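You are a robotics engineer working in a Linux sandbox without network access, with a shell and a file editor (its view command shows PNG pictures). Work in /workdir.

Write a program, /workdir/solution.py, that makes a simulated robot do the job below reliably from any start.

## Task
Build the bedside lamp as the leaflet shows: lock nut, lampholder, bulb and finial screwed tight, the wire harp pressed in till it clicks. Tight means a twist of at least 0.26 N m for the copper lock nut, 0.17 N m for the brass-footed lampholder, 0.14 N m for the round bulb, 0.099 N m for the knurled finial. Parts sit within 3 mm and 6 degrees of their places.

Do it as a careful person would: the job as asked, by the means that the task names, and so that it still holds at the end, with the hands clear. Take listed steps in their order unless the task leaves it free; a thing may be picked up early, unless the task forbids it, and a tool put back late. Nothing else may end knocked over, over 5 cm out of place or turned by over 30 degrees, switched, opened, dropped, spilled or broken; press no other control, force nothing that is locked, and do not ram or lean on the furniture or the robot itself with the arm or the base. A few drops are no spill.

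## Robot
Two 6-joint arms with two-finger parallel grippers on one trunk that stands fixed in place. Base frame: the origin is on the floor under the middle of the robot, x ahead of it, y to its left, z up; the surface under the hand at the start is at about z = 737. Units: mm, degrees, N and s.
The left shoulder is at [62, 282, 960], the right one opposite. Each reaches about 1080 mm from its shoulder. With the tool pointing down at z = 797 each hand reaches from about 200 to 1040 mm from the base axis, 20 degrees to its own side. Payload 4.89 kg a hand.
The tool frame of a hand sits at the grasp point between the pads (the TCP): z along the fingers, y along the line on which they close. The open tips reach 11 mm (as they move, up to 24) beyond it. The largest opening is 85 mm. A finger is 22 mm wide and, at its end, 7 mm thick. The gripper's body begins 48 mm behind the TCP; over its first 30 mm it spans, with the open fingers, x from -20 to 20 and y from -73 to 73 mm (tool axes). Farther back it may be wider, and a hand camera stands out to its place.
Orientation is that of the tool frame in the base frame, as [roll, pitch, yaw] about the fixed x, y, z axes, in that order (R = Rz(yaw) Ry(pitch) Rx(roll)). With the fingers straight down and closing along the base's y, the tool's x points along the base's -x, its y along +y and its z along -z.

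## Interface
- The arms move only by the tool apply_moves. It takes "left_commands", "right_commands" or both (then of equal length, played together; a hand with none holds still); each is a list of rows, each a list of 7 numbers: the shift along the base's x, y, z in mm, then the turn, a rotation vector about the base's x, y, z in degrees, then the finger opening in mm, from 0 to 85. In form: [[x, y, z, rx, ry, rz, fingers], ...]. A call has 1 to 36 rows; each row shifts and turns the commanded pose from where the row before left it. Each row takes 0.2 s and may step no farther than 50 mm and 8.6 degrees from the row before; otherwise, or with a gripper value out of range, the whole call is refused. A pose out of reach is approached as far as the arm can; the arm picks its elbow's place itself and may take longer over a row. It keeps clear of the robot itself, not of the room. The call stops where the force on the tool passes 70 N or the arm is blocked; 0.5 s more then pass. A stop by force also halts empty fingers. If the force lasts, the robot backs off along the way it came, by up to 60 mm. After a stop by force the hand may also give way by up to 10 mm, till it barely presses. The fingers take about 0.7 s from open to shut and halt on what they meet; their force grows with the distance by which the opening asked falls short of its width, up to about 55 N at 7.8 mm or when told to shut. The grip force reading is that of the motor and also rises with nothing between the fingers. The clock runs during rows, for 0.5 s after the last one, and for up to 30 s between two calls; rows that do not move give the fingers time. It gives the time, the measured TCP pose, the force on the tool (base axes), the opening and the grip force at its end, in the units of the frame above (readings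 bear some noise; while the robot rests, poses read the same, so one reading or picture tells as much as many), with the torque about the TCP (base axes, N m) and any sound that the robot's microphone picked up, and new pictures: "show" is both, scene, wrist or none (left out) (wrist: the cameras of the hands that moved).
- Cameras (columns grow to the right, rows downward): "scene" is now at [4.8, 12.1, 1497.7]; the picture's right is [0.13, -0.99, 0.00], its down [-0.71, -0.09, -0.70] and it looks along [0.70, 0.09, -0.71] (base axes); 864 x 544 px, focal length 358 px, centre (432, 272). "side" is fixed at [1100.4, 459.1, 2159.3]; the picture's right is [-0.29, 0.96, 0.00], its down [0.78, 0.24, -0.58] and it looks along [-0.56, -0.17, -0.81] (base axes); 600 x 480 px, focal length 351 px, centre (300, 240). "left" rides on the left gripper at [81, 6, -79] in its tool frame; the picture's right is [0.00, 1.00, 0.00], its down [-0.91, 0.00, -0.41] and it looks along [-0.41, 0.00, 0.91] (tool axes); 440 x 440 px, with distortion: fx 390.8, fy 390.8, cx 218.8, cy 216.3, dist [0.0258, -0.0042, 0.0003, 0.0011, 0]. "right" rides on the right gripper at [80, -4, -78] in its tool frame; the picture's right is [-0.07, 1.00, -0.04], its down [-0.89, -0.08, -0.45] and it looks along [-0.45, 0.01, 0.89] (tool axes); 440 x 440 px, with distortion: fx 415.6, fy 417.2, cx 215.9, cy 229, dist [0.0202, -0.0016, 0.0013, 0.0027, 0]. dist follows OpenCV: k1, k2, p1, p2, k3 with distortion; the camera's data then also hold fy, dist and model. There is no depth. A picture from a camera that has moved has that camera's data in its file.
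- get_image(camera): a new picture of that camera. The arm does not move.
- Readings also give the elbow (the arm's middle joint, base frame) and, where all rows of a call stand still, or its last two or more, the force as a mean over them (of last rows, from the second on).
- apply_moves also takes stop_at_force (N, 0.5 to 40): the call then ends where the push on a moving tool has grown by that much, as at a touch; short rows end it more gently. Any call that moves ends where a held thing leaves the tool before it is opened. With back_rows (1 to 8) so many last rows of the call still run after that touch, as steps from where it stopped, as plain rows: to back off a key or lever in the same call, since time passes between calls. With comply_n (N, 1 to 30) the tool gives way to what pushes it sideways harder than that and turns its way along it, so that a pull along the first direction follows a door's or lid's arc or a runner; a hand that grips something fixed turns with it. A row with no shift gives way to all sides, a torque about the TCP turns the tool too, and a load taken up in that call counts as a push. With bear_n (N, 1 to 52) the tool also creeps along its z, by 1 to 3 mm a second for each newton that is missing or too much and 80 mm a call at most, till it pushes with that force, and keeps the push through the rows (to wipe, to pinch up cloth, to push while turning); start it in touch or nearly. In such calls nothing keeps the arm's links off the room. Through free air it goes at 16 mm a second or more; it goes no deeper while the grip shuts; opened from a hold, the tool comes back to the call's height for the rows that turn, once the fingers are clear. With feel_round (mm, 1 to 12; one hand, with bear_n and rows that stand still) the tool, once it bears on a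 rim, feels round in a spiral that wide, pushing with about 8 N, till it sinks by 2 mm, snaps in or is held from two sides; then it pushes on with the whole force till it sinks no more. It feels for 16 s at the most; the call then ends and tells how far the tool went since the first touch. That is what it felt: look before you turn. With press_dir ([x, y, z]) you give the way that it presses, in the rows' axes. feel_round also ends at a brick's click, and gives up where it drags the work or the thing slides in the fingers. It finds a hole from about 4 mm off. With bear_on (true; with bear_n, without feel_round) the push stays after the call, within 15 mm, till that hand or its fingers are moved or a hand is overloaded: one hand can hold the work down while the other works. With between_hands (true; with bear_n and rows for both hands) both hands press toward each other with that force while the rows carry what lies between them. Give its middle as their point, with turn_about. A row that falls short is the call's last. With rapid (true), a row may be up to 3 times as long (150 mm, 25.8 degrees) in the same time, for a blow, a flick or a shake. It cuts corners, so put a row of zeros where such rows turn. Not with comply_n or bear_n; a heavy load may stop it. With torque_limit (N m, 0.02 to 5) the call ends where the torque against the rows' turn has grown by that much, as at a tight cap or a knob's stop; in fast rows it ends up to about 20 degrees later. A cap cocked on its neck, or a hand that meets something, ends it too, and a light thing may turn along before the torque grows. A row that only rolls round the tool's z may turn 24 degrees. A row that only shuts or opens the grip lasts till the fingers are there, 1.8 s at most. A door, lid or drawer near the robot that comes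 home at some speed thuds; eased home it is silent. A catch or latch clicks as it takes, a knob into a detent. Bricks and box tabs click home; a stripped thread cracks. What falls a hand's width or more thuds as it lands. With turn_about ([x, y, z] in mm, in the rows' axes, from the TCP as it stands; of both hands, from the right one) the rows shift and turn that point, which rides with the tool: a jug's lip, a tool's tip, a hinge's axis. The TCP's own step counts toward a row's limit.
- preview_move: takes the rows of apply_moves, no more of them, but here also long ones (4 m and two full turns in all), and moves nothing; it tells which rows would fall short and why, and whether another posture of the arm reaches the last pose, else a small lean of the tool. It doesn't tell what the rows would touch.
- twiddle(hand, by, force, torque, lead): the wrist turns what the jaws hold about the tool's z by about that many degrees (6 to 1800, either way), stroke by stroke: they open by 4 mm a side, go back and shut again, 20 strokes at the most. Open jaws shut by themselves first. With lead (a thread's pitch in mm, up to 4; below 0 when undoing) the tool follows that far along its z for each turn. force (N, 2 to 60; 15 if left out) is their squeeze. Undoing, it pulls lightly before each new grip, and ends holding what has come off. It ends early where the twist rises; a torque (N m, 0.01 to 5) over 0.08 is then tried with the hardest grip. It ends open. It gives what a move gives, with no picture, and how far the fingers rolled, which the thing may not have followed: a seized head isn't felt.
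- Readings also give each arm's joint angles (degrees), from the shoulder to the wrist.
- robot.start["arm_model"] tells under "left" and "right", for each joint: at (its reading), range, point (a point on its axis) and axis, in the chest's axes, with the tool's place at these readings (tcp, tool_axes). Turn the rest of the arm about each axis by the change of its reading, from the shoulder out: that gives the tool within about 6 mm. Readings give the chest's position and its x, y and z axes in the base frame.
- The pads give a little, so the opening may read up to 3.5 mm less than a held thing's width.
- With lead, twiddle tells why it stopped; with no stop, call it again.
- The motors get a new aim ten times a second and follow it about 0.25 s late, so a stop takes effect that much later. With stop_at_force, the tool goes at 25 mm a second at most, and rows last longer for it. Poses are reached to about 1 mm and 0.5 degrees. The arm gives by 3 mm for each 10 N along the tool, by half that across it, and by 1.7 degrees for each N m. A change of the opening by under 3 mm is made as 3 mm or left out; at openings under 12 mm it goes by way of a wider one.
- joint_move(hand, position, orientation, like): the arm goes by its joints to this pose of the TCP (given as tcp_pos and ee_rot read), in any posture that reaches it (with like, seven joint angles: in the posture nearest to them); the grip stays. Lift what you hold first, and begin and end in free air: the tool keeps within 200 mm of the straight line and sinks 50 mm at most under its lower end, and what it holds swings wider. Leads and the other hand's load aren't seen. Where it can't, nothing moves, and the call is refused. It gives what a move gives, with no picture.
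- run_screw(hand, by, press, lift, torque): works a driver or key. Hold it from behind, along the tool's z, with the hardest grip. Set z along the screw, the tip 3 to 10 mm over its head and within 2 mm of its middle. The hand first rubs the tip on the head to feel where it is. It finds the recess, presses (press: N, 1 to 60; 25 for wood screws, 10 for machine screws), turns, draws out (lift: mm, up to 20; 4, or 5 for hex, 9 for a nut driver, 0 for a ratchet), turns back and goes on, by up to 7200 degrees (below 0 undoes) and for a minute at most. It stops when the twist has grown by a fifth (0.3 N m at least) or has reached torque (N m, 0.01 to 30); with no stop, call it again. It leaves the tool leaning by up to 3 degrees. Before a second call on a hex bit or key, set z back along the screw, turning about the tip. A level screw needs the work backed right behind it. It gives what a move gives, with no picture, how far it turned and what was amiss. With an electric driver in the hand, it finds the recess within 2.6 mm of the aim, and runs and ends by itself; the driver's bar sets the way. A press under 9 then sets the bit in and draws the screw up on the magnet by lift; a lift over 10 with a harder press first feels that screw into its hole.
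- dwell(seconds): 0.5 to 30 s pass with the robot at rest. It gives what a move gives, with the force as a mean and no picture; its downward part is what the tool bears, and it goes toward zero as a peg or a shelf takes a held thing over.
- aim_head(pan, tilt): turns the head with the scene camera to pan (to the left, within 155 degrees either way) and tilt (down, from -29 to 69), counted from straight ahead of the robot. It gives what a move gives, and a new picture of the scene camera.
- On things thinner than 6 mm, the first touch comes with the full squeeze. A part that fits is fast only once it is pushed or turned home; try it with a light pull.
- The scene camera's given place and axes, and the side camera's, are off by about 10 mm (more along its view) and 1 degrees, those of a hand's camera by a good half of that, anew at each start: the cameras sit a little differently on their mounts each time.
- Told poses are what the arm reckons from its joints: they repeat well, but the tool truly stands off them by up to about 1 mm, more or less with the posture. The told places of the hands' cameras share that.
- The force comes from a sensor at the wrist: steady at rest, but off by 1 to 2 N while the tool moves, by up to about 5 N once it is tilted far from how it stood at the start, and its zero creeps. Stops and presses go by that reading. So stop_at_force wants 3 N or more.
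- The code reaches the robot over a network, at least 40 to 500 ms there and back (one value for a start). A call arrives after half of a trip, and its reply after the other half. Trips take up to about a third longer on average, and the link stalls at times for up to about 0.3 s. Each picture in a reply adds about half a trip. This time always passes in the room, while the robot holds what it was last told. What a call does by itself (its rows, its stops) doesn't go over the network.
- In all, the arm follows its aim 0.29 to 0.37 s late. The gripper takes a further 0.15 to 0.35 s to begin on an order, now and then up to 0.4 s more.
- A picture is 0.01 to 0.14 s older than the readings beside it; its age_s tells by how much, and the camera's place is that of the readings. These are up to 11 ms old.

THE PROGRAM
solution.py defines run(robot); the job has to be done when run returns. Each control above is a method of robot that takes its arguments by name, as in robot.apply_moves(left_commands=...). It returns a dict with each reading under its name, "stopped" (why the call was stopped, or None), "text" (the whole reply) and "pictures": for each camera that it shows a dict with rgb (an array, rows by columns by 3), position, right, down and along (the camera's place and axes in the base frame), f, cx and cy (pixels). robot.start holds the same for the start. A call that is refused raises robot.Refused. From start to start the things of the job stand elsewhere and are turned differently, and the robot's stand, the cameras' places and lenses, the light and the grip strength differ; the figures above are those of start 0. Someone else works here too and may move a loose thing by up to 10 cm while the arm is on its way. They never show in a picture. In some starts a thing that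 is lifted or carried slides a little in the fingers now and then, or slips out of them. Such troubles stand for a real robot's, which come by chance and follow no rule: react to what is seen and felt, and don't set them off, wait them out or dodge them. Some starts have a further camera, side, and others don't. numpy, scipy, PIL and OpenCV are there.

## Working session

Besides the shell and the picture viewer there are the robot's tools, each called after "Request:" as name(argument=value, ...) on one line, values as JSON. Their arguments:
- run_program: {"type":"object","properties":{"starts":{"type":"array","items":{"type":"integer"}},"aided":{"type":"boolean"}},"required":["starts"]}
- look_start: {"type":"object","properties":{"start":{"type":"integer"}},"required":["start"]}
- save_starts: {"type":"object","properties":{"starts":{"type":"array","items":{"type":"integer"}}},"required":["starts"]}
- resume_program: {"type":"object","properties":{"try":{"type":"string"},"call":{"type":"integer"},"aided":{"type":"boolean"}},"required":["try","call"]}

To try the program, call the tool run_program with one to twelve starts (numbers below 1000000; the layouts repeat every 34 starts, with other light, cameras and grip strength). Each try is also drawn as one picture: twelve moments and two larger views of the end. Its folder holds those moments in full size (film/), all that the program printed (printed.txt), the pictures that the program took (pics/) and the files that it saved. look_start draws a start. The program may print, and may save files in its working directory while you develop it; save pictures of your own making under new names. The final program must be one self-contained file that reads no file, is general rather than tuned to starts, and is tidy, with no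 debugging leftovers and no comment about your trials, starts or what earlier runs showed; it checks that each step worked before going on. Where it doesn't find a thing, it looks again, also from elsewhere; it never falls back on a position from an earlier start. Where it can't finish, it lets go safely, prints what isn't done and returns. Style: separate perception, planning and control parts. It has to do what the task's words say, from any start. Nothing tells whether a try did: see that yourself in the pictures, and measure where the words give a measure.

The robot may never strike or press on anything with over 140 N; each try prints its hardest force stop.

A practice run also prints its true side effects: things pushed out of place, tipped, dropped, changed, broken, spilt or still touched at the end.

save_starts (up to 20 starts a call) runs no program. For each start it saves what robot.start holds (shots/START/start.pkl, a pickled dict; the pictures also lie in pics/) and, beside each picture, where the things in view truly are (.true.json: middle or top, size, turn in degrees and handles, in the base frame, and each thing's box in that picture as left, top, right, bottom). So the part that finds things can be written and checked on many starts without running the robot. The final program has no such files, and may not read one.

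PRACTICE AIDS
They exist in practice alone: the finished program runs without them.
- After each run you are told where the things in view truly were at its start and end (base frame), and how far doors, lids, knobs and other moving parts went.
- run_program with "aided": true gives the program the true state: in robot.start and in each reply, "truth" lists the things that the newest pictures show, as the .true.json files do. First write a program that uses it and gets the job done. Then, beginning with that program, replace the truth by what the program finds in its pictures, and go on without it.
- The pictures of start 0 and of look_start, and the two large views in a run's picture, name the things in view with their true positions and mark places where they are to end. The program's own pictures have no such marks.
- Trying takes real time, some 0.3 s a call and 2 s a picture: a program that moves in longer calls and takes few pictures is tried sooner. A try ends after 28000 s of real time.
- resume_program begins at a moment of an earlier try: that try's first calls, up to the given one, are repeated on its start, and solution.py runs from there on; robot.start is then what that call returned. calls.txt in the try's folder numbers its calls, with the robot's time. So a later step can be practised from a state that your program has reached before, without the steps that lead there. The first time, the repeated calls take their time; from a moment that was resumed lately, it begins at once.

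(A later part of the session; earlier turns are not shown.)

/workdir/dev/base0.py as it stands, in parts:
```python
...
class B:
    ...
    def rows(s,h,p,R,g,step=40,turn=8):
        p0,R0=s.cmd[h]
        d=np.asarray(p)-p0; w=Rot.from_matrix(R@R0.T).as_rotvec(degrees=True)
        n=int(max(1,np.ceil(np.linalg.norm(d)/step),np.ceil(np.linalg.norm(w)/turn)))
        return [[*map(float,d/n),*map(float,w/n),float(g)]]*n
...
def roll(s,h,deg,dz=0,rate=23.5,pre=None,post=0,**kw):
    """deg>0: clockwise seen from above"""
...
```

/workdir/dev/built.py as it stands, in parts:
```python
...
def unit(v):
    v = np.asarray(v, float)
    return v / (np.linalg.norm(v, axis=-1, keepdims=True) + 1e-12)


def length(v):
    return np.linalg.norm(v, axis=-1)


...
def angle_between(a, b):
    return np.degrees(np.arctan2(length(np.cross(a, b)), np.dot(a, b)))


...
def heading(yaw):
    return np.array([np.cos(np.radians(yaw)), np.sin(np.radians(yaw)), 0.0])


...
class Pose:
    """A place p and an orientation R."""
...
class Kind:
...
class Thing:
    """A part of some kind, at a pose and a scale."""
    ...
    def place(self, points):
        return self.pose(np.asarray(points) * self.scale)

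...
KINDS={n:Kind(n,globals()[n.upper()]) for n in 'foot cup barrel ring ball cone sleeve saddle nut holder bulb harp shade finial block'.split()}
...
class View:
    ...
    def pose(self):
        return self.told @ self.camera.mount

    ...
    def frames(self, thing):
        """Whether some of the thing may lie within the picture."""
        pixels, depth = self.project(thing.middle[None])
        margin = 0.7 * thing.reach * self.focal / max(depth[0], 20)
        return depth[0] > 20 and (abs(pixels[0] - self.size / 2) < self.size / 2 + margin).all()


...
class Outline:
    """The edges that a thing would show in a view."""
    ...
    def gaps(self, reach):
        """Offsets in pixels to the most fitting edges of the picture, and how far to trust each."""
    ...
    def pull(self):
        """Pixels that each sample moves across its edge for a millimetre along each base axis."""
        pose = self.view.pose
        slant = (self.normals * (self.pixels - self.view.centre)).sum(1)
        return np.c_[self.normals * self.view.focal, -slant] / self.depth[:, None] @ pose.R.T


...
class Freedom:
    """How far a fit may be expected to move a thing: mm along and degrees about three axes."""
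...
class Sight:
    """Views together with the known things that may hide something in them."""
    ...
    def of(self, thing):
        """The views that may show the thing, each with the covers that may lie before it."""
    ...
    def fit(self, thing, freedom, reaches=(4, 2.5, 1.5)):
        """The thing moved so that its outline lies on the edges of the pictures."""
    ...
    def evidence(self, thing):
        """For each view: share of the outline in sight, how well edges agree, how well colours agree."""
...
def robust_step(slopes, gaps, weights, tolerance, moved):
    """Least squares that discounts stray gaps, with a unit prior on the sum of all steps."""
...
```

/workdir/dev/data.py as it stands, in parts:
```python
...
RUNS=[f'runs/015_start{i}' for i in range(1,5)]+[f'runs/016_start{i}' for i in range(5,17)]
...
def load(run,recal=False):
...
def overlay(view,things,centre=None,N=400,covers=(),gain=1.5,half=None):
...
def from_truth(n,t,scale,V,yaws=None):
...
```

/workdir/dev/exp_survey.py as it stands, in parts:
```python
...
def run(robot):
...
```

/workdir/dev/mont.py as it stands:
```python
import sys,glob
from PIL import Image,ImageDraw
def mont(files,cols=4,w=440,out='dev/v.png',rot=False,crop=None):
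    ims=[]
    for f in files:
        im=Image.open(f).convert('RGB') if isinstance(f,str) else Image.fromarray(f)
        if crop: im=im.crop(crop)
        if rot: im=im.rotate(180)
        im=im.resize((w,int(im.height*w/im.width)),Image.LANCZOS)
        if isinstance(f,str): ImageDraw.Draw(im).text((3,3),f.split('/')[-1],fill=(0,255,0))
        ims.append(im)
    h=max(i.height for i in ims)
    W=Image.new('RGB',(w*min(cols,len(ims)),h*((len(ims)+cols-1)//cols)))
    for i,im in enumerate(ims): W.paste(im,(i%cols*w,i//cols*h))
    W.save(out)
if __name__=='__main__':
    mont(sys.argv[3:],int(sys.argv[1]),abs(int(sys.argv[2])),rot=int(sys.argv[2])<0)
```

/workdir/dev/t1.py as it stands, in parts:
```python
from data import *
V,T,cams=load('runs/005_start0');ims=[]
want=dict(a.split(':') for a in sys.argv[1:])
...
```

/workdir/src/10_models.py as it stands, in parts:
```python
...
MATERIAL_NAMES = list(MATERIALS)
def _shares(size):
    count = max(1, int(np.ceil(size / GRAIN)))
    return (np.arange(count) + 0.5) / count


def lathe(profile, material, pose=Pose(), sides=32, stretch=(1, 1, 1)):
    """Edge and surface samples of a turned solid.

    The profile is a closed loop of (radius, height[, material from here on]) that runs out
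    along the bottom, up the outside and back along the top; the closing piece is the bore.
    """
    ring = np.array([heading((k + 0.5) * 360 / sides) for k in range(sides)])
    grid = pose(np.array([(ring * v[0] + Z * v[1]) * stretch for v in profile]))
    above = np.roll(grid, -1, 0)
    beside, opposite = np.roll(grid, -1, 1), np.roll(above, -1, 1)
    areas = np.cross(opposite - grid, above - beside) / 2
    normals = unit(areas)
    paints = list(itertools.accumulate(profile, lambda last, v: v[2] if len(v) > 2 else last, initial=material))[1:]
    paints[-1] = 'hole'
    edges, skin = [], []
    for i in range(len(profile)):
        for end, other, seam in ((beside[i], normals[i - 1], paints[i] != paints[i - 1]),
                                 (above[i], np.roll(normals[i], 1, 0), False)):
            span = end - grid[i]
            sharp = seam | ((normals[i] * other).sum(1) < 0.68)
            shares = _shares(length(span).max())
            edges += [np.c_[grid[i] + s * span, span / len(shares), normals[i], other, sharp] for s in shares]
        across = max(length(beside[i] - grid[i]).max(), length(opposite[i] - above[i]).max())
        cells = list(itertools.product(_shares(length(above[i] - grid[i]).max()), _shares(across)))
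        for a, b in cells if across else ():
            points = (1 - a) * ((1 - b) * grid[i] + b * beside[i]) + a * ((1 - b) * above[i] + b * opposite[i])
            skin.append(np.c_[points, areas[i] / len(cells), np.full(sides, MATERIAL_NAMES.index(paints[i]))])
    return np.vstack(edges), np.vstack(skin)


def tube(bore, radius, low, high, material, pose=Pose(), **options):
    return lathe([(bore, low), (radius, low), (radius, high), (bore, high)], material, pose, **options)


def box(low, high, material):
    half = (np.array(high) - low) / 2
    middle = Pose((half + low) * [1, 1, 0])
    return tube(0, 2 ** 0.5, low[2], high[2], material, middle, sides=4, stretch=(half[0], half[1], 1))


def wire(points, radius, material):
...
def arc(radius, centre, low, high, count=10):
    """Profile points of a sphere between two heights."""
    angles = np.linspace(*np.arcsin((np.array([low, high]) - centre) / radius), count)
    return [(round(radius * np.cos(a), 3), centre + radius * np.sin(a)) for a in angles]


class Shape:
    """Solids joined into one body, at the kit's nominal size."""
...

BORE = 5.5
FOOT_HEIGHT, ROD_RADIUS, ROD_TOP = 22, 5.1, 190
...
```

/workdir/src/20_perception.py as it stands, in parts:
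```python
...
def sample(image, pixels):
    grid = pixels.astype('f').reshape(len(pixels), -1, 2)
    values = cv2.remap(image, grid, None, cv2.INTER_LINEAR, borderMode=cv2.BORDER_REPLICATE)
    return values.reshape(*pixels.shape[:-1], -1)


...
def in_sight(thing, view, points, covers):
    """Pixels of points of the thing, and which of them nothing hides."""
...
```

View /workdir/dev/v.png

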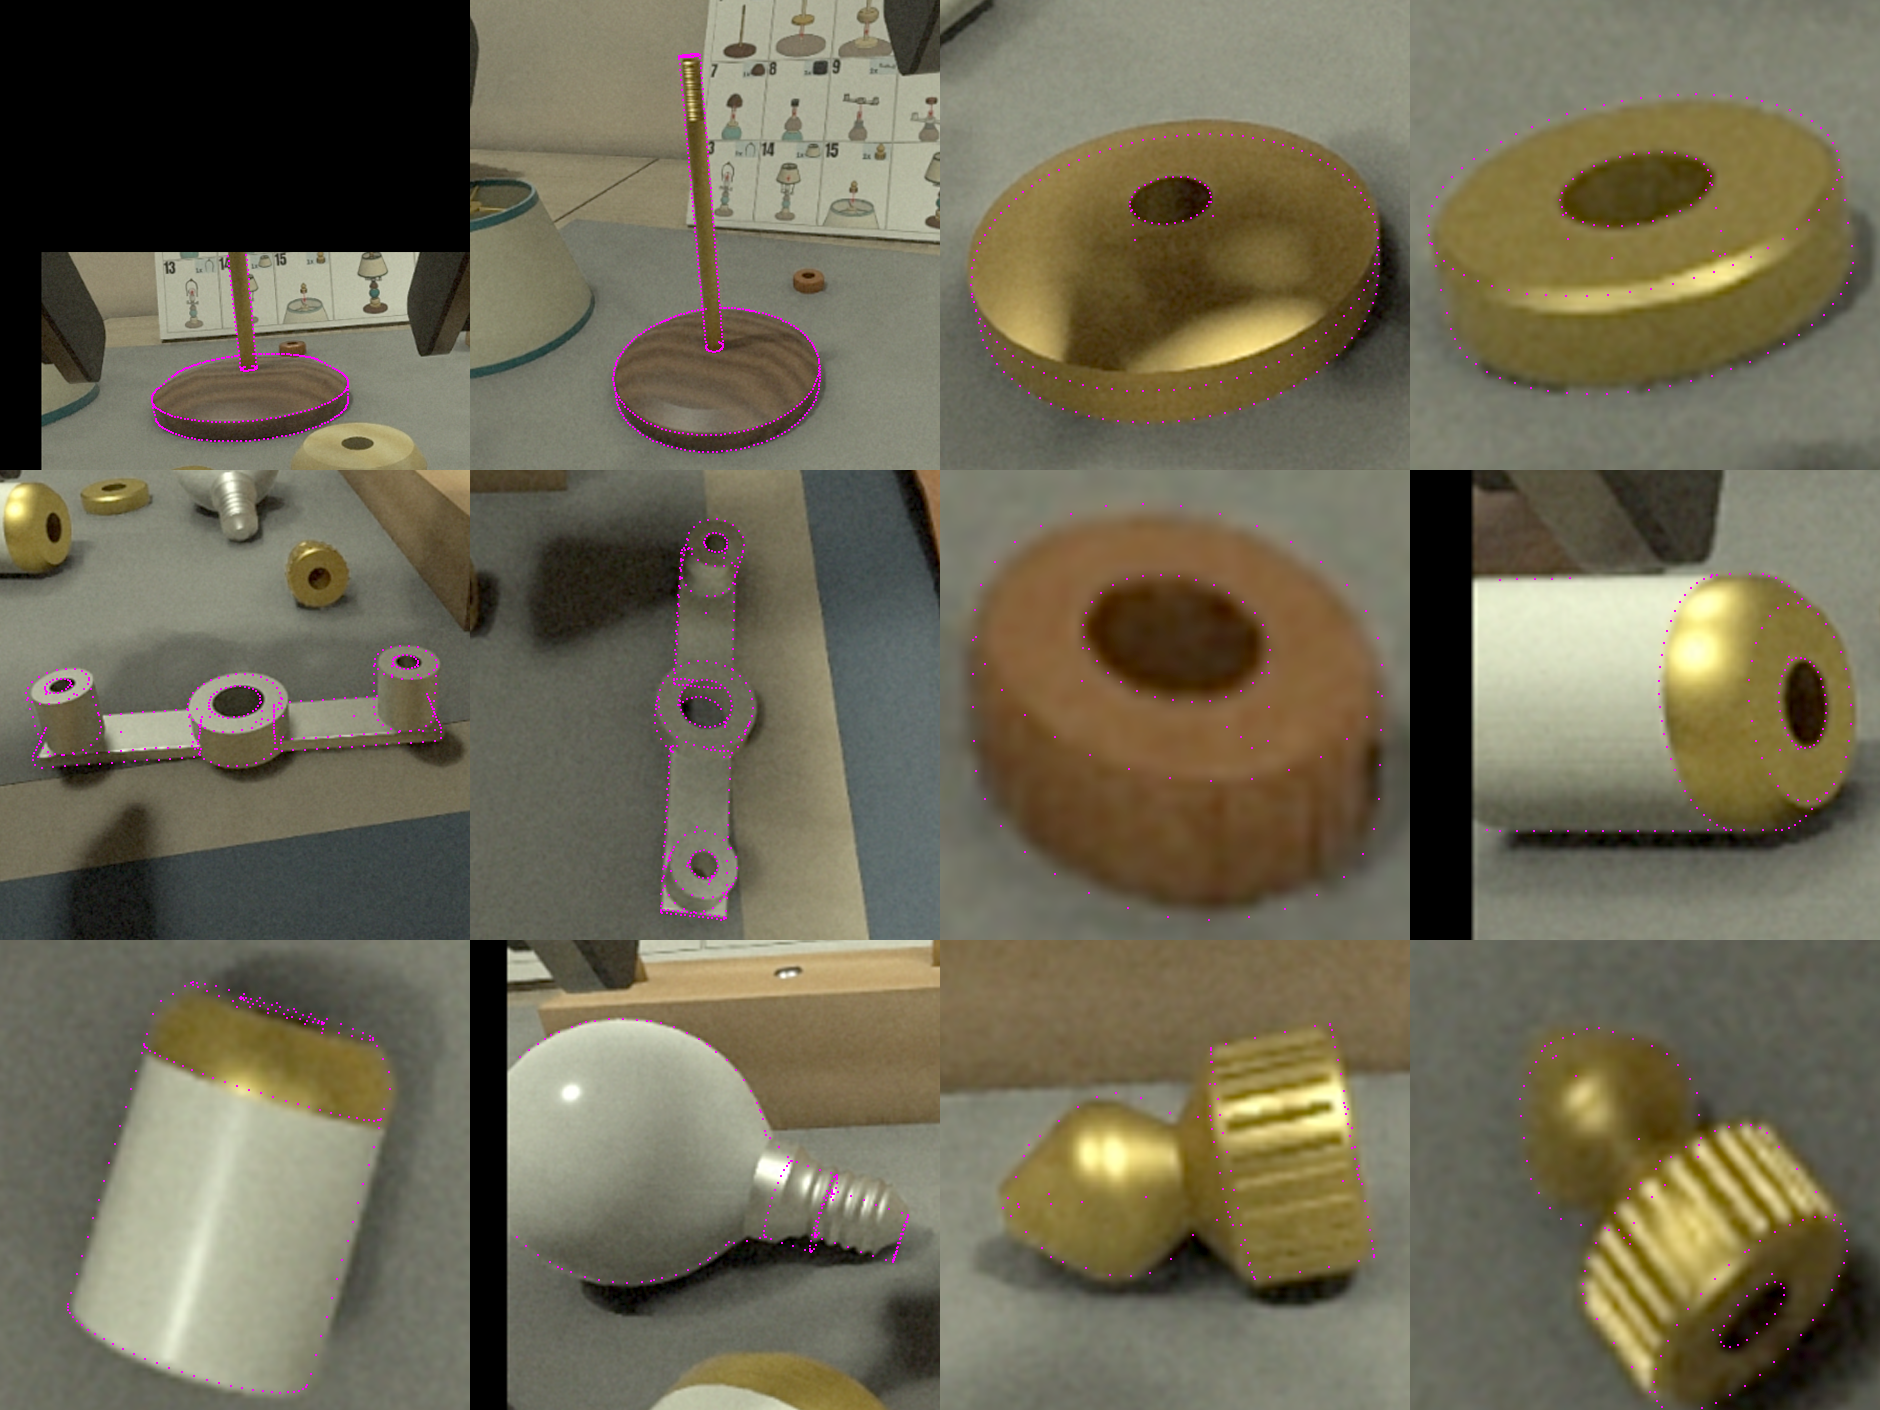

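```bash
cd /workdir && python3 - <<'E'
s=open('src/10_models.py').read()
old=s[s.index("    for i in range(len(profile)):\n        for end"):s.index("        across = max(")]
new="""    bore = len(profile) - 1
    for i in range(len(profile)):
        rim = (beside[i], normals[min(i, bore - 1)], normals[max(i - 1, 0)], paints[i] != paints[i - 1])
        rib = (above[i], normals[i], np.roll(normals[i], 1, 0), False)
        for end, first, second, seam in (rim, rib) if i < bore else (rim,):
            span = end - grid[i]
            sharp = seam | ((first * second).sum(1) < 0.68)
            shares = _shares(length(span).max())
            edges += [np.c_[grid[i] + s * span, span / len(shares), first, second, sharp] for s in shares if span.any()]
"""
s=s.replace(old,new)
open('src/10_models.py','w').write(s)
E
cat > dev/tune.py <<'E'
from data import *
import re
V,T,cams=load('runs/005_start0')
D=dict(
foot="Shape(lathe([(0,0),(a{62},0),(a,b{11}),(c{48},d{19}),(e{25},22),(r{5},22,'brass'),(r,t{189}),(0,t)],'walnut',sides=40))",
cup="Shape(lathe([(b{5.5},0),(a{27.6},0),(a,c{6.5}),(20,d{10}),(11,12),(b,12)],'brass'))",
barrel="Shape(lathe([(b{5.5},0),(a{19},0),(c{24},d{7}),(c,28-d),(a,28),(b,28)],'maple'))",
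ring="Shape(lathe([(b{5.5},0),(a{14.7},0),(a,c{6.8}),(d{13.5},8),(b,8)],'brass'))",
ball="Shape(lathe([(b{5.5},0),*[(r*k{1.0},z) for r,z in arc(a{26},22,0,44)],(b,44)],'teal'))",
cone="Shape(lathe([(b{5.5},0),(a{21},0),(a,c{10}),(d{12},26),(b,26)],'walnut'))",
sleeve="Shape(tube(b{5.5},a{10},0,14,'black'))",nut="Shape(tube(b{5.3},a{11.7},0,10,'copper'))",
saddle="Shape(tube(b{5.5},a{10},0,c{9},'steel'),box((8,-w{6},0),(l{42},w,h{3}),'steel'),box((-l,-w,0),(-8,w,h),'steel'),*[tube(e{2.6},f{6.3},3,16,'steel',Pose(X*x),sides=20) for x in (-g{36},g)])",
holder="Shape(lathe([(b{5.3},0),(a{12},0),(c{15.4},d{5}),(c,e{9},'white'),(c,42),(f{8},42)],'brass'))",
bulb="Shape(lathe([(0,0),(a{2.5},0),(b{4.6},2.5),(b,13),(c{7},18),(d{7.5},e{24},'white'),*arc(f{22.4},g{48},28.5,g+f-.4,13),(0,g+f)],'steel'))",
finial="Shape(lathe([(a{3},0),(b{8.8},0),(b,c{8}),(d{4},e{12}),(f{6.6},g{17}),(f,h{19}),(0,i{27})],'brass',sides=20))",
harp="Shape(tube(0,a{9},b{115},c{124},'brass',sides=20),tube(0,d{2.8},c,e{135},'brass',sides=12),*[piece for side in (-1,1) for piece in wire([(side*x,0,z) for x,z in ((f{36},26),(g{42.3},h{64}),(i{36},j{98}),(k{30},l{106}),(9,m{119}))],n{2},'brass')])",
block="Shape(box((-a{50},-b{16},0),(c{112},b,d{30}),'beech'))",
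shade="Shape(lathe([(a{74.5}-1.5,0),(a,0),(b{73.2},c{5},'linen'),(d{50},e{91},'teal'),(f{49},96),(g{47.5},96)],'teal',sides=48),tube(h{3.4},i{11},j{92}-3,j,'brass',sides=20),*[piece for yaw in (0,120,240) for piece in wire([heading(yaw)*11+Z*k{91},heading(yaw)*48+Z*l{91}],m{1.6},'brass')])")
ims=[];tz=737.0
for n,t in T+[('block',dict(T)['harp'])]:
    if len(sys.argv)>1 and n not in sys.argv: continue
    P={k:float(v)+.0123 for k,v in re.findall(r'(\w)\{([\d.]+)\}',D[n])};ex=re.sub(r'\{[\d.]+\}','',D[n]);K=list(P);mk=lambda P:eval(ex,{**vars(built),**P})
    W=V[5:] if n=='holder' else V;S=Sight(W)
    th=from_truth('harp' if n=='block' else n,t,1.025,W)
    if t['tilt']<20: th.pose.p[2]=tz+(4.1 if n=='harp' else 0)
    P0=dict(P)
    for it in range(8):
        th=Thing(Kind(n,mk(P)),th.pose,1.025)
        th=S.fit(th,Freedom((3,3,.05) if n!='block' else (3,0,.05),(0,0,10) if t['tilt']<1 or n=='block' else (5,5,10)) if t['tilt']<20 else Freedom((3,3,3),(5,5,5)),(3,2) if it==0 else (1.5,))
        E0=th.shape.edges;th.shape.edges=np.c_[E0,np.arange(len(E0))]
        dE=[(lambda e:(e[:,:3]-E0[:,:3])/1e-2 if len(e)==len(E0) else 0*E0[:,:3])(mk({**P,k:P[k]+(1e-2 if P0[k]>1.2 else 4e-4)}).edges) for k in K];rows=[]
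        for v,c in S.of(th):
            o=Outline(th,v)
            if len(o.points)<6: continue
            g,tr=o.gaps(3 if it<3 else 1.5);pu=o.pull();ix=o.edges[:,13].astype(int)
            rows.append(np.c_[np.array([((d[ix]*1.025)@th.pose.R.T*pu).sum(1) for d in dE]).T,pu*[1,1,.05 if t['tilt']<20 else 1],g,tr*o.weights])
        r=np.vstack(rows);st=robust_step(r[:,:-2],r[:,-2],r[:,-1]/4,.7,np.r_[[(P[k]-P0[k])*(1 if P0[k]>1.2 else 25) for k in K],0,0,0])
        for k,d in zip(K,st):P[k]+=d*(1 if P0[k]>1.2 else .04)
    e=S.evidence(th);print(n,{k:round(float(v),2) for k,v in P.items()},th.middle-t['centre'],th.pose.p[2].round(1),angle_between(th.pose.axis,Z).round(1),np.average(e[:,1],weights=e[:,0]).round(2))
    vs=sorted([v for v in W if v.frames(th)],key=lambda v:-Outline(th,v).weights.sum())
    if n in('shade','harp','block','bulb','finial','foot'): ims+=[overlay(v,[th],N=470) for v in vs[:2]]
if ims: mont(ims,4,470)
E
python3 dev/tune.py
```

```text
foot {'a': 61.83, 'b': 11.0, 'c': 47.81, 'd': 17.87, 'e': 25.09, 'r': 4.83, 't': 188.99} [-0.47 -0.55 -1.29] 736.9 0.0 0.61
cup {'b': 5.53, 'a': 28.01, 'c': 7.64, 'd': 10.01} [-0.59 -0.06  0.02] 736.9 0.0 0.83
barrel {'b': 5.43, 'a': 19.17, 'c': 24.01, 'd': 7.42} [-0.8  -0.47 -0.79] 736.9 0.0 0.64
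ring {'b': 5.38, 'a': 14.24, 'c': 6.81, 'd': 14.26} [-0.77 -0.31 -0.01] 736.9 0.0 0.78
ball {'b': 5.3, 'k': 0.99, 'a': 25.85} [-0.3  -1.12 -0.44] 737.0 0.0 0.2
ring {'b': 5.35, 'a': 14.27, 'c': 7.54, 'd': 12.72} [-0.23 -1.45  0.06] 737.0 0.0 0.71
cone {'b': 5.42, 'a': 21.08, 'c': 8.7, 'd': 11.87} [-0.03 -0.95 -0.77] 736.9 0.0 0.62
sleeve {'b': 5.51, 'a': 10.22} [2.67 0.14 0.17] 737.0 0.0 0.19
saddle {'b': 5.5, 'a': 10.52, 'c': 8.69, 'w': 6.34, 'l': 42.13, 'h': 2.56, 'e': 2.54, 'f': 6.28, 'g': 35.94} [-0.95 -0.2  -1.09] 736.7 0.0 0.47
shade {'a': 71.52, 'b': 74.33, 'c': 5.71, 'd': 50.23, 'e': 89.1, 'f': 49.31, 'g': 46.75, 'h': 3.63, 'i': 10.66, 'j': 92.02, 'k': 91.53, 'l': 91.0, 'm': 1.24} [-0.57 -0.64 -0.87] 736.9 0.0 0.32
nut {'b': 5.13, 'a': 11.35} [-0.73 -0.51  0.07] 736.9 0.0 0.67
holder {'b': 5.05, 'a': 12.58, 'c': 15.52, 'd': 4.08, 'e': 8.9, 'f': 7.45} [-0.07 -0.34 -1.24] 751.8 90.0 0.77
bulb {'a': 2.89, 'b': 4.48, 'c': 7.1, 'd': 8.1, 'e': 24.76, 'f': 22.67, 'g': 47.73} [-0.79  0.26 -0.57] 743.8 72.8 0.43
harp {'a': 8.91, 'b': 115.4, 'c': 124.73, 'd': 2.79, 'e': 135.02, 'f': 35.5, 'g': 41.95, 'h': 64.13, 'i': 34.89, 'j': 97.69, 'k': 29.24, 'l': 104.88, 'm': 119.27, 'n': 1.81} [ 0.47  0.13 13.09] 741.1 1.4 0.75
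finial {'a': 3.1, 'b': 9.0, 'c': 8.82, 'd': 3.83, 'e': 12.59, 'f': 6.79, 'g': 17.15, 'h': 20.06, 'i': 28.17} [-0.21  0.51 -0.81] 746.6 100.0 0.54
block {'a': 51.37, 'b': 18.15, 'c': 112.69, 'd': 31.06} [ -4.51 -31.31 -58.16] 736.9 0.0 0.68
```

View /workdir/dev/v.png

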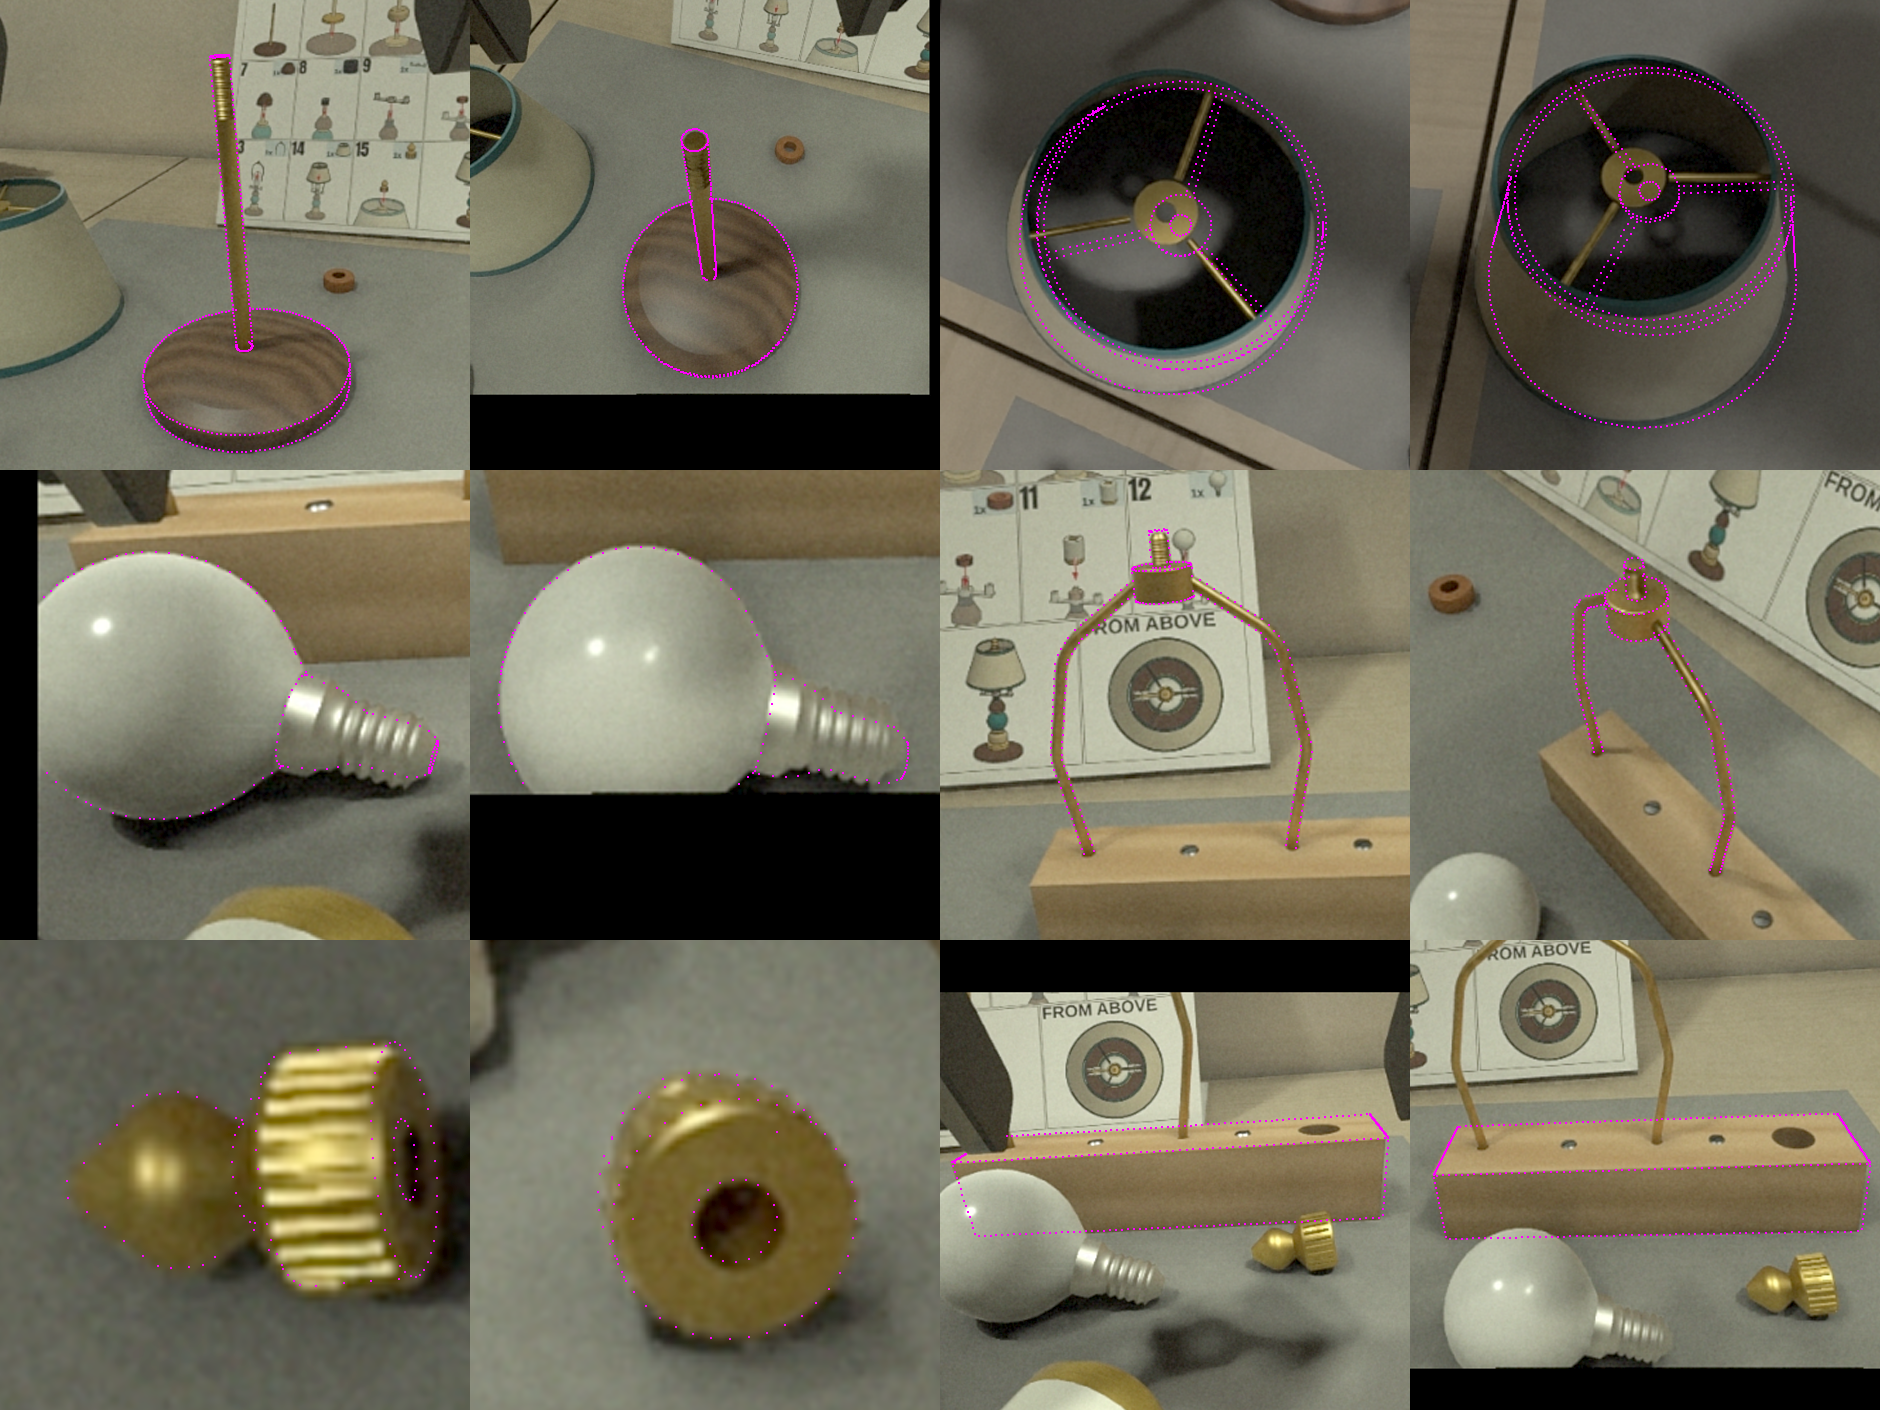

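```bash
cd /workdir && python3 - <<'E'
import pickle,cv2,numpy as np
C=pickle.load(open('runs/005_start0/cal.pkl','rb'));x=pickle.load(open('dev/cal005.pkl','rb'))['left'];print(C['left'][0],len(C['left'][2]),x)
C['left']=(x[:3],cv2.Rodrigues(np.radians(x[3:]))[0],C['left'][2]);pickle.dump(C,open('runs/005_start0/cal.pkl','wb'))
E
python3 dev/tune.py shade ball sleeve
cat > dev/t2.py <<'E'
from data import *
from multiprocessing import Pool
cv2.setNumThreads(1)
def one(run):
    t0=time.time();V,T,cams=load(run,True);t1=time.time()-t0
    f=dict(T)['foot'];s=(f['size'][0]+f['size'][2])/314;out=f"{run[9:]} s={s:.3f} {t1:.0f}s"
    for h in cams:
        E=[];W=[v for v in V if v.camera is cams[h]];S=Sight(W)
        for n,t in T:
            if n in('cup','barrel','ring','ball','cone','nut','foot','sleeve'):
                th=from_truth(n,t,s,V)
                if len(S.evidence(th))>=3: E.append(S.fit(th,Freedom((3,3,3))).middle-t['centre'])
        out+=f" | {h} n={len(cams[h].spots)} {cams[h].mount.p.round(1)} err {np.mean(E,0).round(1)} sd {np.std(E,0).round(1)}"
    return out
print('\n'.join(Pool(2).map(one,RUNS)))
E
export OMP_NUM_THREADS=1 OPENBLAS_NUM_THREADS=1; time python3 dev/t2.py
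```

```text
[4.61425023 1.46045517 5.04126125] 53 [ 1.5811788  -2.41683295  6.10341476  1.13392718 -0.12620277  0.7285291 ]
ball {'b': 5.23, 'k': 0.99, 'a': 26.43} [-0.25 -0.84 -0.5 ] 737.0 0.0 0.29
sleeve {'b': 5.53, 'a': 10.1} [ 0.14 -0.69  0.19] 737.0 0.0 0.22
shade {'a': 71.98, 'b': 74.51, 'c': 5.45, 'd': 50.01, 'e': 88.78, 'f': 49.58, 'g': 46.7, 'h': 3.65, 'i': 10.92, 'j': 92.39, 'k': 91.48, 'l': 91.78, 'm': 1.95} [-0.23 -0.55 -0.81] 737.0 0.0 0.45
start1 s=0.978 2s | left n=547 [  2.8   2.8 -10.1] err [-0.6 -1.3  0.8] sd [0.2 0.4 0.6] | right n=1166 [ 5.4  3.9 16. ] err [-0.2 -1.6 -0.2] sd [0.5 0.4 1.2]
start2 s=0.933 2s | left n=1039 [ 0.2 -2.8  9.3] err [ 0.2  0.3 -1.7] sd [0.3 0.8 0.9] | right n=757 [0.1 4.7 1.7] err [ 0.4 -0.2 -0.7] sd [0.2 0.2 0.4]
start3 s=1.006 2s | left n=495 [ 3.1 -6.  -2.6] err [-0.   1.   0.7] sd [0.2 0.4 0.2] | right n=406 [-6.  -5.3 10.9] err [ 0.1 -0.3 -0.2] sd [0.2 0.4 1.2]
start4 s=0.946 2s | left n=699 [-1.7 -0.8  4. ] err [ 0.2  1.3 -0.1] sd [0.3 0.3 0.8] | right n=445 [-1.3  0.7  5.4] err [-0.3  0.6  0. ] sd [0.8 0.4 1.1]
start5 s=0.952 2s | left n=867 [ 0.5 -1.5  2.5] err [-1.2 -0.5 -0.6] sd [0.3 0.4 1. ] | right n=902 [-3.7  0.8  7.8] err [-0.2 -0.2 -0.7] sd [0.2 0.1 0.8]
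start6 s=0.936 2s | left n=460 [ 1.3 -1.7 -1.5] err [ 0.1 -1.2  1.1] sd [0.3 0.5 1.3] | right n=687 [-0.5  1.1  1.2] err [-0.3 -1.  -1. ] sd [0.3 0.3 0.9]
start7 s=0.959 2s | left n=1349 [ 1.8 -1.4 -2.9] err [-0.7 -0.1 -0.9] sd [0.3 0.2 1.1] | right n=843 [ 3.3 -0.3  4.4] err [-0.1  0.7 -0.2] sd [0.6 0.2 1.4]
start8 s=0.968 2s | left n=390 [-0.1 -6.1  5.2] err [ 0.5  1.3 -1. ] sd [0.3 0.1 1. ] | right n=1337 [-4.4 -2.1 -6.5] err [ 1.6 -0.3  0.2] sd [0.5 0.3 1.1]
start9 s=0.920 2s | left n=660 [3.  1.3 3.5] err [-0.4 -1.6  0.2] sd [0.1 0.4 1.3] | right n=1108 [ 1.7  4.8 -2.9] err [ 0.6 -0.8  0. ] sd [0.4 0.4 0.6]
start10 s=0.943 2s | left n=862 [ 0.6  0.9 -3.4] err [ 0.2  0.9 -0.9] sd [0.5 0.3 0.5] | right n=892 [5.2 6.3 9.1] err [-0.5  0.5 -0.4] sd [0.3 0.7 1. ]
start11 s=1.032 2s | left n=642 [-0.6  3.2  5.3] err [ 0.4 -0.7 -1.2] sd [0.4 0.2 0.9] | right n=1084 [ 0.6 -0.8 12.2] err [ 0.3  0.6 -2.2] sd [0.4 0.4 0.8]
start12 s=0.936 2s | left n=1292 [-5.  -4.4 -1.3] err [ 0.2  0.9 -0.6] sd [0.2 0.3 1.1] | right n=868 [ 0.4  3.8 -6. ] err [ 2.4 -1.2  0.2] sd [0.5 0.3 0.6]
start13 s=0.930 2s | left n=839 [-2.6 -3.3 10.8] err [1.2 0.  0.7] sd [0.5 0.4 1. ] | right n=868 [-2.4  0.3 -3.1] err [0.4 0.4 0.9] sd [0.2 0.2 1.1]
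start14 s=0.997 2s | left n=809 [-4.5 -3.   9.3] err [-0.9 -0.4 -0.9] sd [0.5 0.3 0.9] | right n=871 [-1.9  2.3  0.4] err [ 0.8 -0.8  0.2] sd [0.5 0.4 1.2]
start15 s=1.006 2s | left n=996 [ 4.1 -0.9  9.8] err [-1.8  0.7 -0.5] sd [0.2 0.3 1.1] | right n=770 [-5.9  1.2  7.7] err [-0.4 -0.5 -0.5] sd [0.4 0.6 1.1]
start16 s=0.968 2s | left n=795 [-0.5 -2.7 -6.2] err [ 0.7 -1.6 -0.3] sd [0.1 0.4 0.6] | right n=561 [ 1.7  0.2 12.9] err [ 0.1  0.2 -0.5] sd [0.1 0.5 0.4]
real	0m22.107s
user	0m40.366s
sys	0m2.079s
```

```bash
cd /workdir && python3 - <<'E'
s=open('src/10_models.py').read()
s=s[:s.index("BORE = 5.5")]+'''BORE = 5.45
FOOT_HEIGHT, ROD_RADIUS, ROD_TOP = 22, 4.9, 189.5
SOCKET_X, SOCKET_TOP = 36, 16
HARP_HUB, HARP_TOP = 124.5, 135
SHADE_HUB = 92
GLOBE_RADIUS, GLOBE_CENTRE = 22.6, 47.8

FOOT = Shape(lathe([(0, 0), (62, 0), (62, 11), (48, 18), (25, FOOT_HEIGHT), (ROD_RADIUS, FOOT_HEIGHT, 'brass'),
                    (ROD_RADIUS, ROD_TOP), (0, ROD_TOP)], 'walnut', sides=48))
CUP = Shape(lathe([(BORE, 0), (28, 0), (28, 7.6), (20, 10), (11, 12), (BORE, 12)], 'brass'))
BARREL = Shape(lathe([(BORE, 0), (19.2, 0), (24, 7.4), (24, 20.6), (19.2, 28), (BORE, 28)], 'maple'))
RING = Shape(lathe([(BORE, 0), (14.3, 0), (14.3, 7.2), (13.6, 8), (BORE, 8)], 'brass'))
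BALL = Shape(lathe([(BORE, 0), *arc(26.1, 22, 0, 44), (BORE, 44)], 'teal'))
CONE = Shape(lathe([(BORE, 0), (21, 0), (21, 8.7), (11.9, 26), (BORE, 26)], 'walnut'))
SLEEVE = Shape(tube(BORE, 10, 0, 14, 'black'))
NUT = Shape(tube(5.15, 11.4, 0, 10, 'copper'))
SADDLE = Shape(tube(BORE, 10.4, 0, 9, 'steel'), box((8, -6.3, 0), (42.2, 6.3, 2.8), 'steel'),
               box((-42.2, -6.3, 0), (-8, 6.3, 2.8), 'steel'),
               *(tube(2.55, 6.3, 2.8, SOCKET_TOP, 'steel', Pose(X * x), sides=20) for x in (-SOCKET_X, SOCKET_X)))
HOLDER = Shape(lathe([(5.1, 0), (12.5, 0), (15.5, 4), (15.5, 9, 'white'), (15.5, 42), (7.5, 42)], 'brass'))
BULB = Shape(lathe([(0, 0), (2.9, 0), (4.5, 2.5), (4.5, 13), (7.1, 18), (8.1, 24.8, 'white'),
                    *arc(GLOBE_RADIUS, GLOBE_CENTRE, 28.5, 70, 13), (0, 70.4)], 'steel'))
FINIAL = Shape(lathe([(3.1, 0), (9, 0), (9, 8.5), (3.8, 12.3), (6.8, 16.8), (6.8, 19.8), (0, 27.7)], 'brass', sides=20))
HARP_BOW = ((SOCKET_X, 0), (35.7, 26), (42, 64), (34.9, 97.7), (29.2, 104.9), (9, 119.3))
HARP = Shape(tube(0, 9, 115.3, HARP_HUB, 'brass', sides=20), tube(0, 2.8, HARP_HUB, HARP_TOP, 'brass', sides=12),
             *(piece for side in (-1, 1) for piece in wire([(side * x, 0, z) for x, z in HARP_BOW], 1.9, 'brass')))
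BLOCK = Shape(box((-82, -18, 0), (82, 18, 31), 'beech'))
SHADE = Shape(lathe([(72, 0), (74, 0), (74, 5.5, 'linen'), (50, 89, 'teal'), (49.6, 96), (46.7, 96)], 'teal', sides=48),
              tube(3.65, 11, SHADE_HUB - 3, SHADE_HUB, 'brass', sides=20),
              *(piece for yaw in (0, 120, 240)
                for piece in wire([heading(yaw) * r + Z * (SHADE_HUB - 1) for r in (11, 48)], 1.9, 'brass')))
'''
s=s.replace("< 0.68)","< 0.72)")
open('src/10_models.py','w').write(s)
s=open('src/20_perception.py').read()
s+='''

def hues(colour):
    """Log colours as log(red/green), log(blue/green) and log brightness."""
    return colour @ np.array([[1, 0, 0.33], [-1, -1, 0.5], [0, 1, 0.17]], 'f')


def balance(camera, views):
    """Takes the commonest near-neutral colour in the views, the mat's, for the camera's grey."""
    colours = np.vstack([cv2.blur(view.colour, (5, 5))[::6, ::6][view.clear[::6, ::6] > 0] for view in views])
    tints = hues(colours)[:, :2]
    near = cdist(tints[::len(tints) // 200], tints) < 0.04
    votes = near.sum(1) * np.exp(-(length(tints[::len(tints) // 200]) / 0.4) ** 2)
    camera.grey = np.median(colours[near[votes.argmax()]], axis=0)
'''
open('src/20_perception.py','w').write(s)
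s=open('dev/data.py').read()
s=s.replace("    T={}\n","    for h in cams: balance(cams[h],[v for v in V if v.camera is cams[h] and v.l['tag']!='leaflet'])\n    T={}\n")
open('dev/data.py','w').write(s)
E
cat > dev/t3.py <<'E'
from data import *
from multiprocessing import Pool
cv2.setNumThreads(1)
def one(run):
    V,T,cams=load(run)
    f=dict(T)['foot'];s=(f['size'][0]+f['size'][2])/314;S=Sight(V);things=[]
    for n,t in T: things.append(S.fit(from_truth(n,t,s,V),Freedom((3,3,1),(5,5,10) if t['tilt']>20 else (0,0,10))))
    h=[t for t in things if t.kind.name=='harp'][0]
    things.append(S.fit(Thing(KINDS['block'],Pose(h.place([30.5,0,-4]),h.pose.R),s),Freedom((3,3,1),(0,0,3))))
    pickle.dump([(t.kind.name,t.pose.p,t.pose.R,t.scale) for t in things],open(run+'/gt.pkl','wb'))
    out=[];ev=[]
    for th in things:
        S=Sight(V,[o for o in things if o is not th]);sk=th.shape.skin
        for v,c in S.of(th):
            px,seen=in_sight(th,v,th.points,c);face=(sk[:,3:6]@th.pose.R.T*unit(v.pose.p-th.points)).sum(1);seen&=face>.4*length(sk[:,3:6])
            for m in set(sk[seen,6]):
                k=seen&(sk[:,6]==m)
                if k.sum()>8:
                    H=hues(sample(v.colour,px[k])-v.camera.grey);i=np.random.choice(len(H),20,p=face[k]/face[k].sum());out+=[(th.kind.name,MATERIAL_NAMES[int(m)],*x) for x in H[i]]
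    return out,[hues(c.grey) for c in cams.values()],[np.exp(np.median(v.colour[v.clear>0][:,1])) for v in V],len(T)
R=Pool(2).map(one,RUNS);O=sum((r[0] for r in R),[])
print(np.array([np.ravel(r[1]) for r in R]).T,[r[3] for r in R])
pickle.dump(O,open('dev/col.pkl','wb'))
for k in sorted({(o[1],o[0]) for o in O}):
    A=np.array([o[2:] for o in O if (o[1],o[0])==k]);print(k,len(A),np.median(A,0),(np.diff(np.percentile(A,[10,90],axis=0),axis=0)[0]/2.56))
E
export OMP_NUM_THREADS=1 OPENBLAS_NUM_THREADS=1; time python3 dev/t3.py
```

```text
[[ 0.05 -0.01  0.02 -0.05 -0.02  0.05  0.01  0.04  0.03  0.05 -0.03 -0.04  0.01  0.06  0.07  0.08]
 [-0.1  -0.11 -0.09 -0.09 -0.14 -0.12 -0.11 -0.09 -0.27 -0.2  -0.19 -0.11 -0.22 -0.1  -0.11 -0.12]
 [ 4.33  4.54  4.57  4.45  4.42  4.47  4.68  4.48  4.33  4.58  4.71  4.53  4.42  4.42  4.53  4.61]
 [ 0.07  0.15  0.04 -0.02  0.07  0.1   0.1   0.08  0.12  0.03  0.03  0.02  0.09 -0.01  0.05  0.05]
 [-0.05 -0.1  -0.14 -0.18 -0.06 -0.07 -0.15 -0.06 -0.07 -0.17 -0.21 -0.16 -0.19 -0.18 -0.1  -0.17]
 [ 4.58  4.81  4.7   4.47  4.57  4.58  4.78  4.62  4.47  4.64  4.66  4.55  4.68  4.7   4.65  4.71]] [15, 15, 15, 15, 15, 15, 15, 15, 15, 15, 15, 15, 15, 15, 15, 15]
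('beech', 'block') 3880 [ 0.2  -0.28 -0.07] [0.03 0.07 0.33]
('black', 'sleeve') 1780 [-0.01  0.04 -0.87] [0.03 0.05 0.51]
('brass', 'cup') 2600 [ 0.17 -0.58 -0.12] [0.04 0.13 0.45]
('brass', 'finial') 2400 [ 0.17 -0.53 -0.28] [0.05 0.18 0.35]
('brass', 'foot') 3740 [ 0.24 -0.66 -0.63] [0.1  0.21 0.4 ]
('brass', 'harp') 3560 [ 0.19 -0.45 -0.24] [0.08 0.2  0.21]
('brass', 'holder') 2620 [ 0.16 -0.52 -0.32] [0.05 0.19 0.41]
('brass', 'ring') 4840 [ 0.17 -0.53 -0.01] [0.05 0.12 0.39]
('brass', 'shade') 2860 [ 0.15 -0.44 -0.44] [0.11 0.22 0.31]
('copper', 'nut') 2360 [ 0.42 -0.31 -0.23] [0.07 0.11 0.44]
('hole', 'ball') 1260 [-0.85  0.11 -1.38] [0.27 0.04 0.49]
('hole', 'barrel') 1020 [ 0.16 -0.4  -0.84] [0.05 0.15 0.49]
('hole', 'cone') 1160 [ 0.31 -0.21 -1.48] [0.08 0.12 0.45]
('hole', 'cup') 1120 [ 0.22 -0.72 -0.87] [0.05 0.18 0.36]
('hole', 'finial') 2340 [ 0.15 -0.45 -0.31] [0.06 0.21 0.31]
('hole', 'holder') 2460 [ 0.16 -0.39 -0.53] [0.1  0.28 0.57]
('hole', 'nut') 1340 [ 0.52 -0.39 -1.01] [0.11 0.15 0.4 ]
('hole', 'ring') 2680 [ 0.21 -0.62 -0.68] [0.05 0.19 0.29]
('hole', 'saddle') 1460 [ 0.02 -0.07 -0.42] [0.03 0.06 0.31]
('hole', 'shade') 2300 [ 0.05 -0.16 -0.76] [0.11 0.14 0.34]
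('hole', 'sleeve') 840 [-0.01  0.05 -1.74] [0.04 0.05 0.41]
('linen', 'shade') 3480 [ 0.04 -0.1  -0.19] [0.04 0.05 0.34]
('maple', 'barrel') 2080 [ 0.12 -0.28  0.04] [0.03 0.07 0.42]
('steel', 'bulb') 2300 [ 0.01 -0.02 -0.02] [0.03 0.05 0.37]
('steel', 'saddle') 2780 [ 0.   -0.01  0.19] [0.02 0.05 0.4 ]
('teal', 'ball') 2280 [-0.6   0.09 -0.48] [0.21 0.05 0.34]
('teal', 'shade') 3540 [-0.26  0.03 -0.7 ] [0.15 0.06 0.42]
('walnut', 'cone') 2120 [ 0.23 -0.19 -0.8 ] [0.07 0.09 0.35]
('walnut', 'foot') 4240 [ 0.24 -0.16 -0.62] [0.06 0.1  0.28]
('white', 'bulb') 2420 [-0.01  0.02  0.4 ] [0.02 0.03 0.29]
('white', 'holder') 2700 [0.   0.   0.37] [0.02 0.04 0.34]
real	0m27.950s
user	0m52.500s
sys	0m0.927s
```

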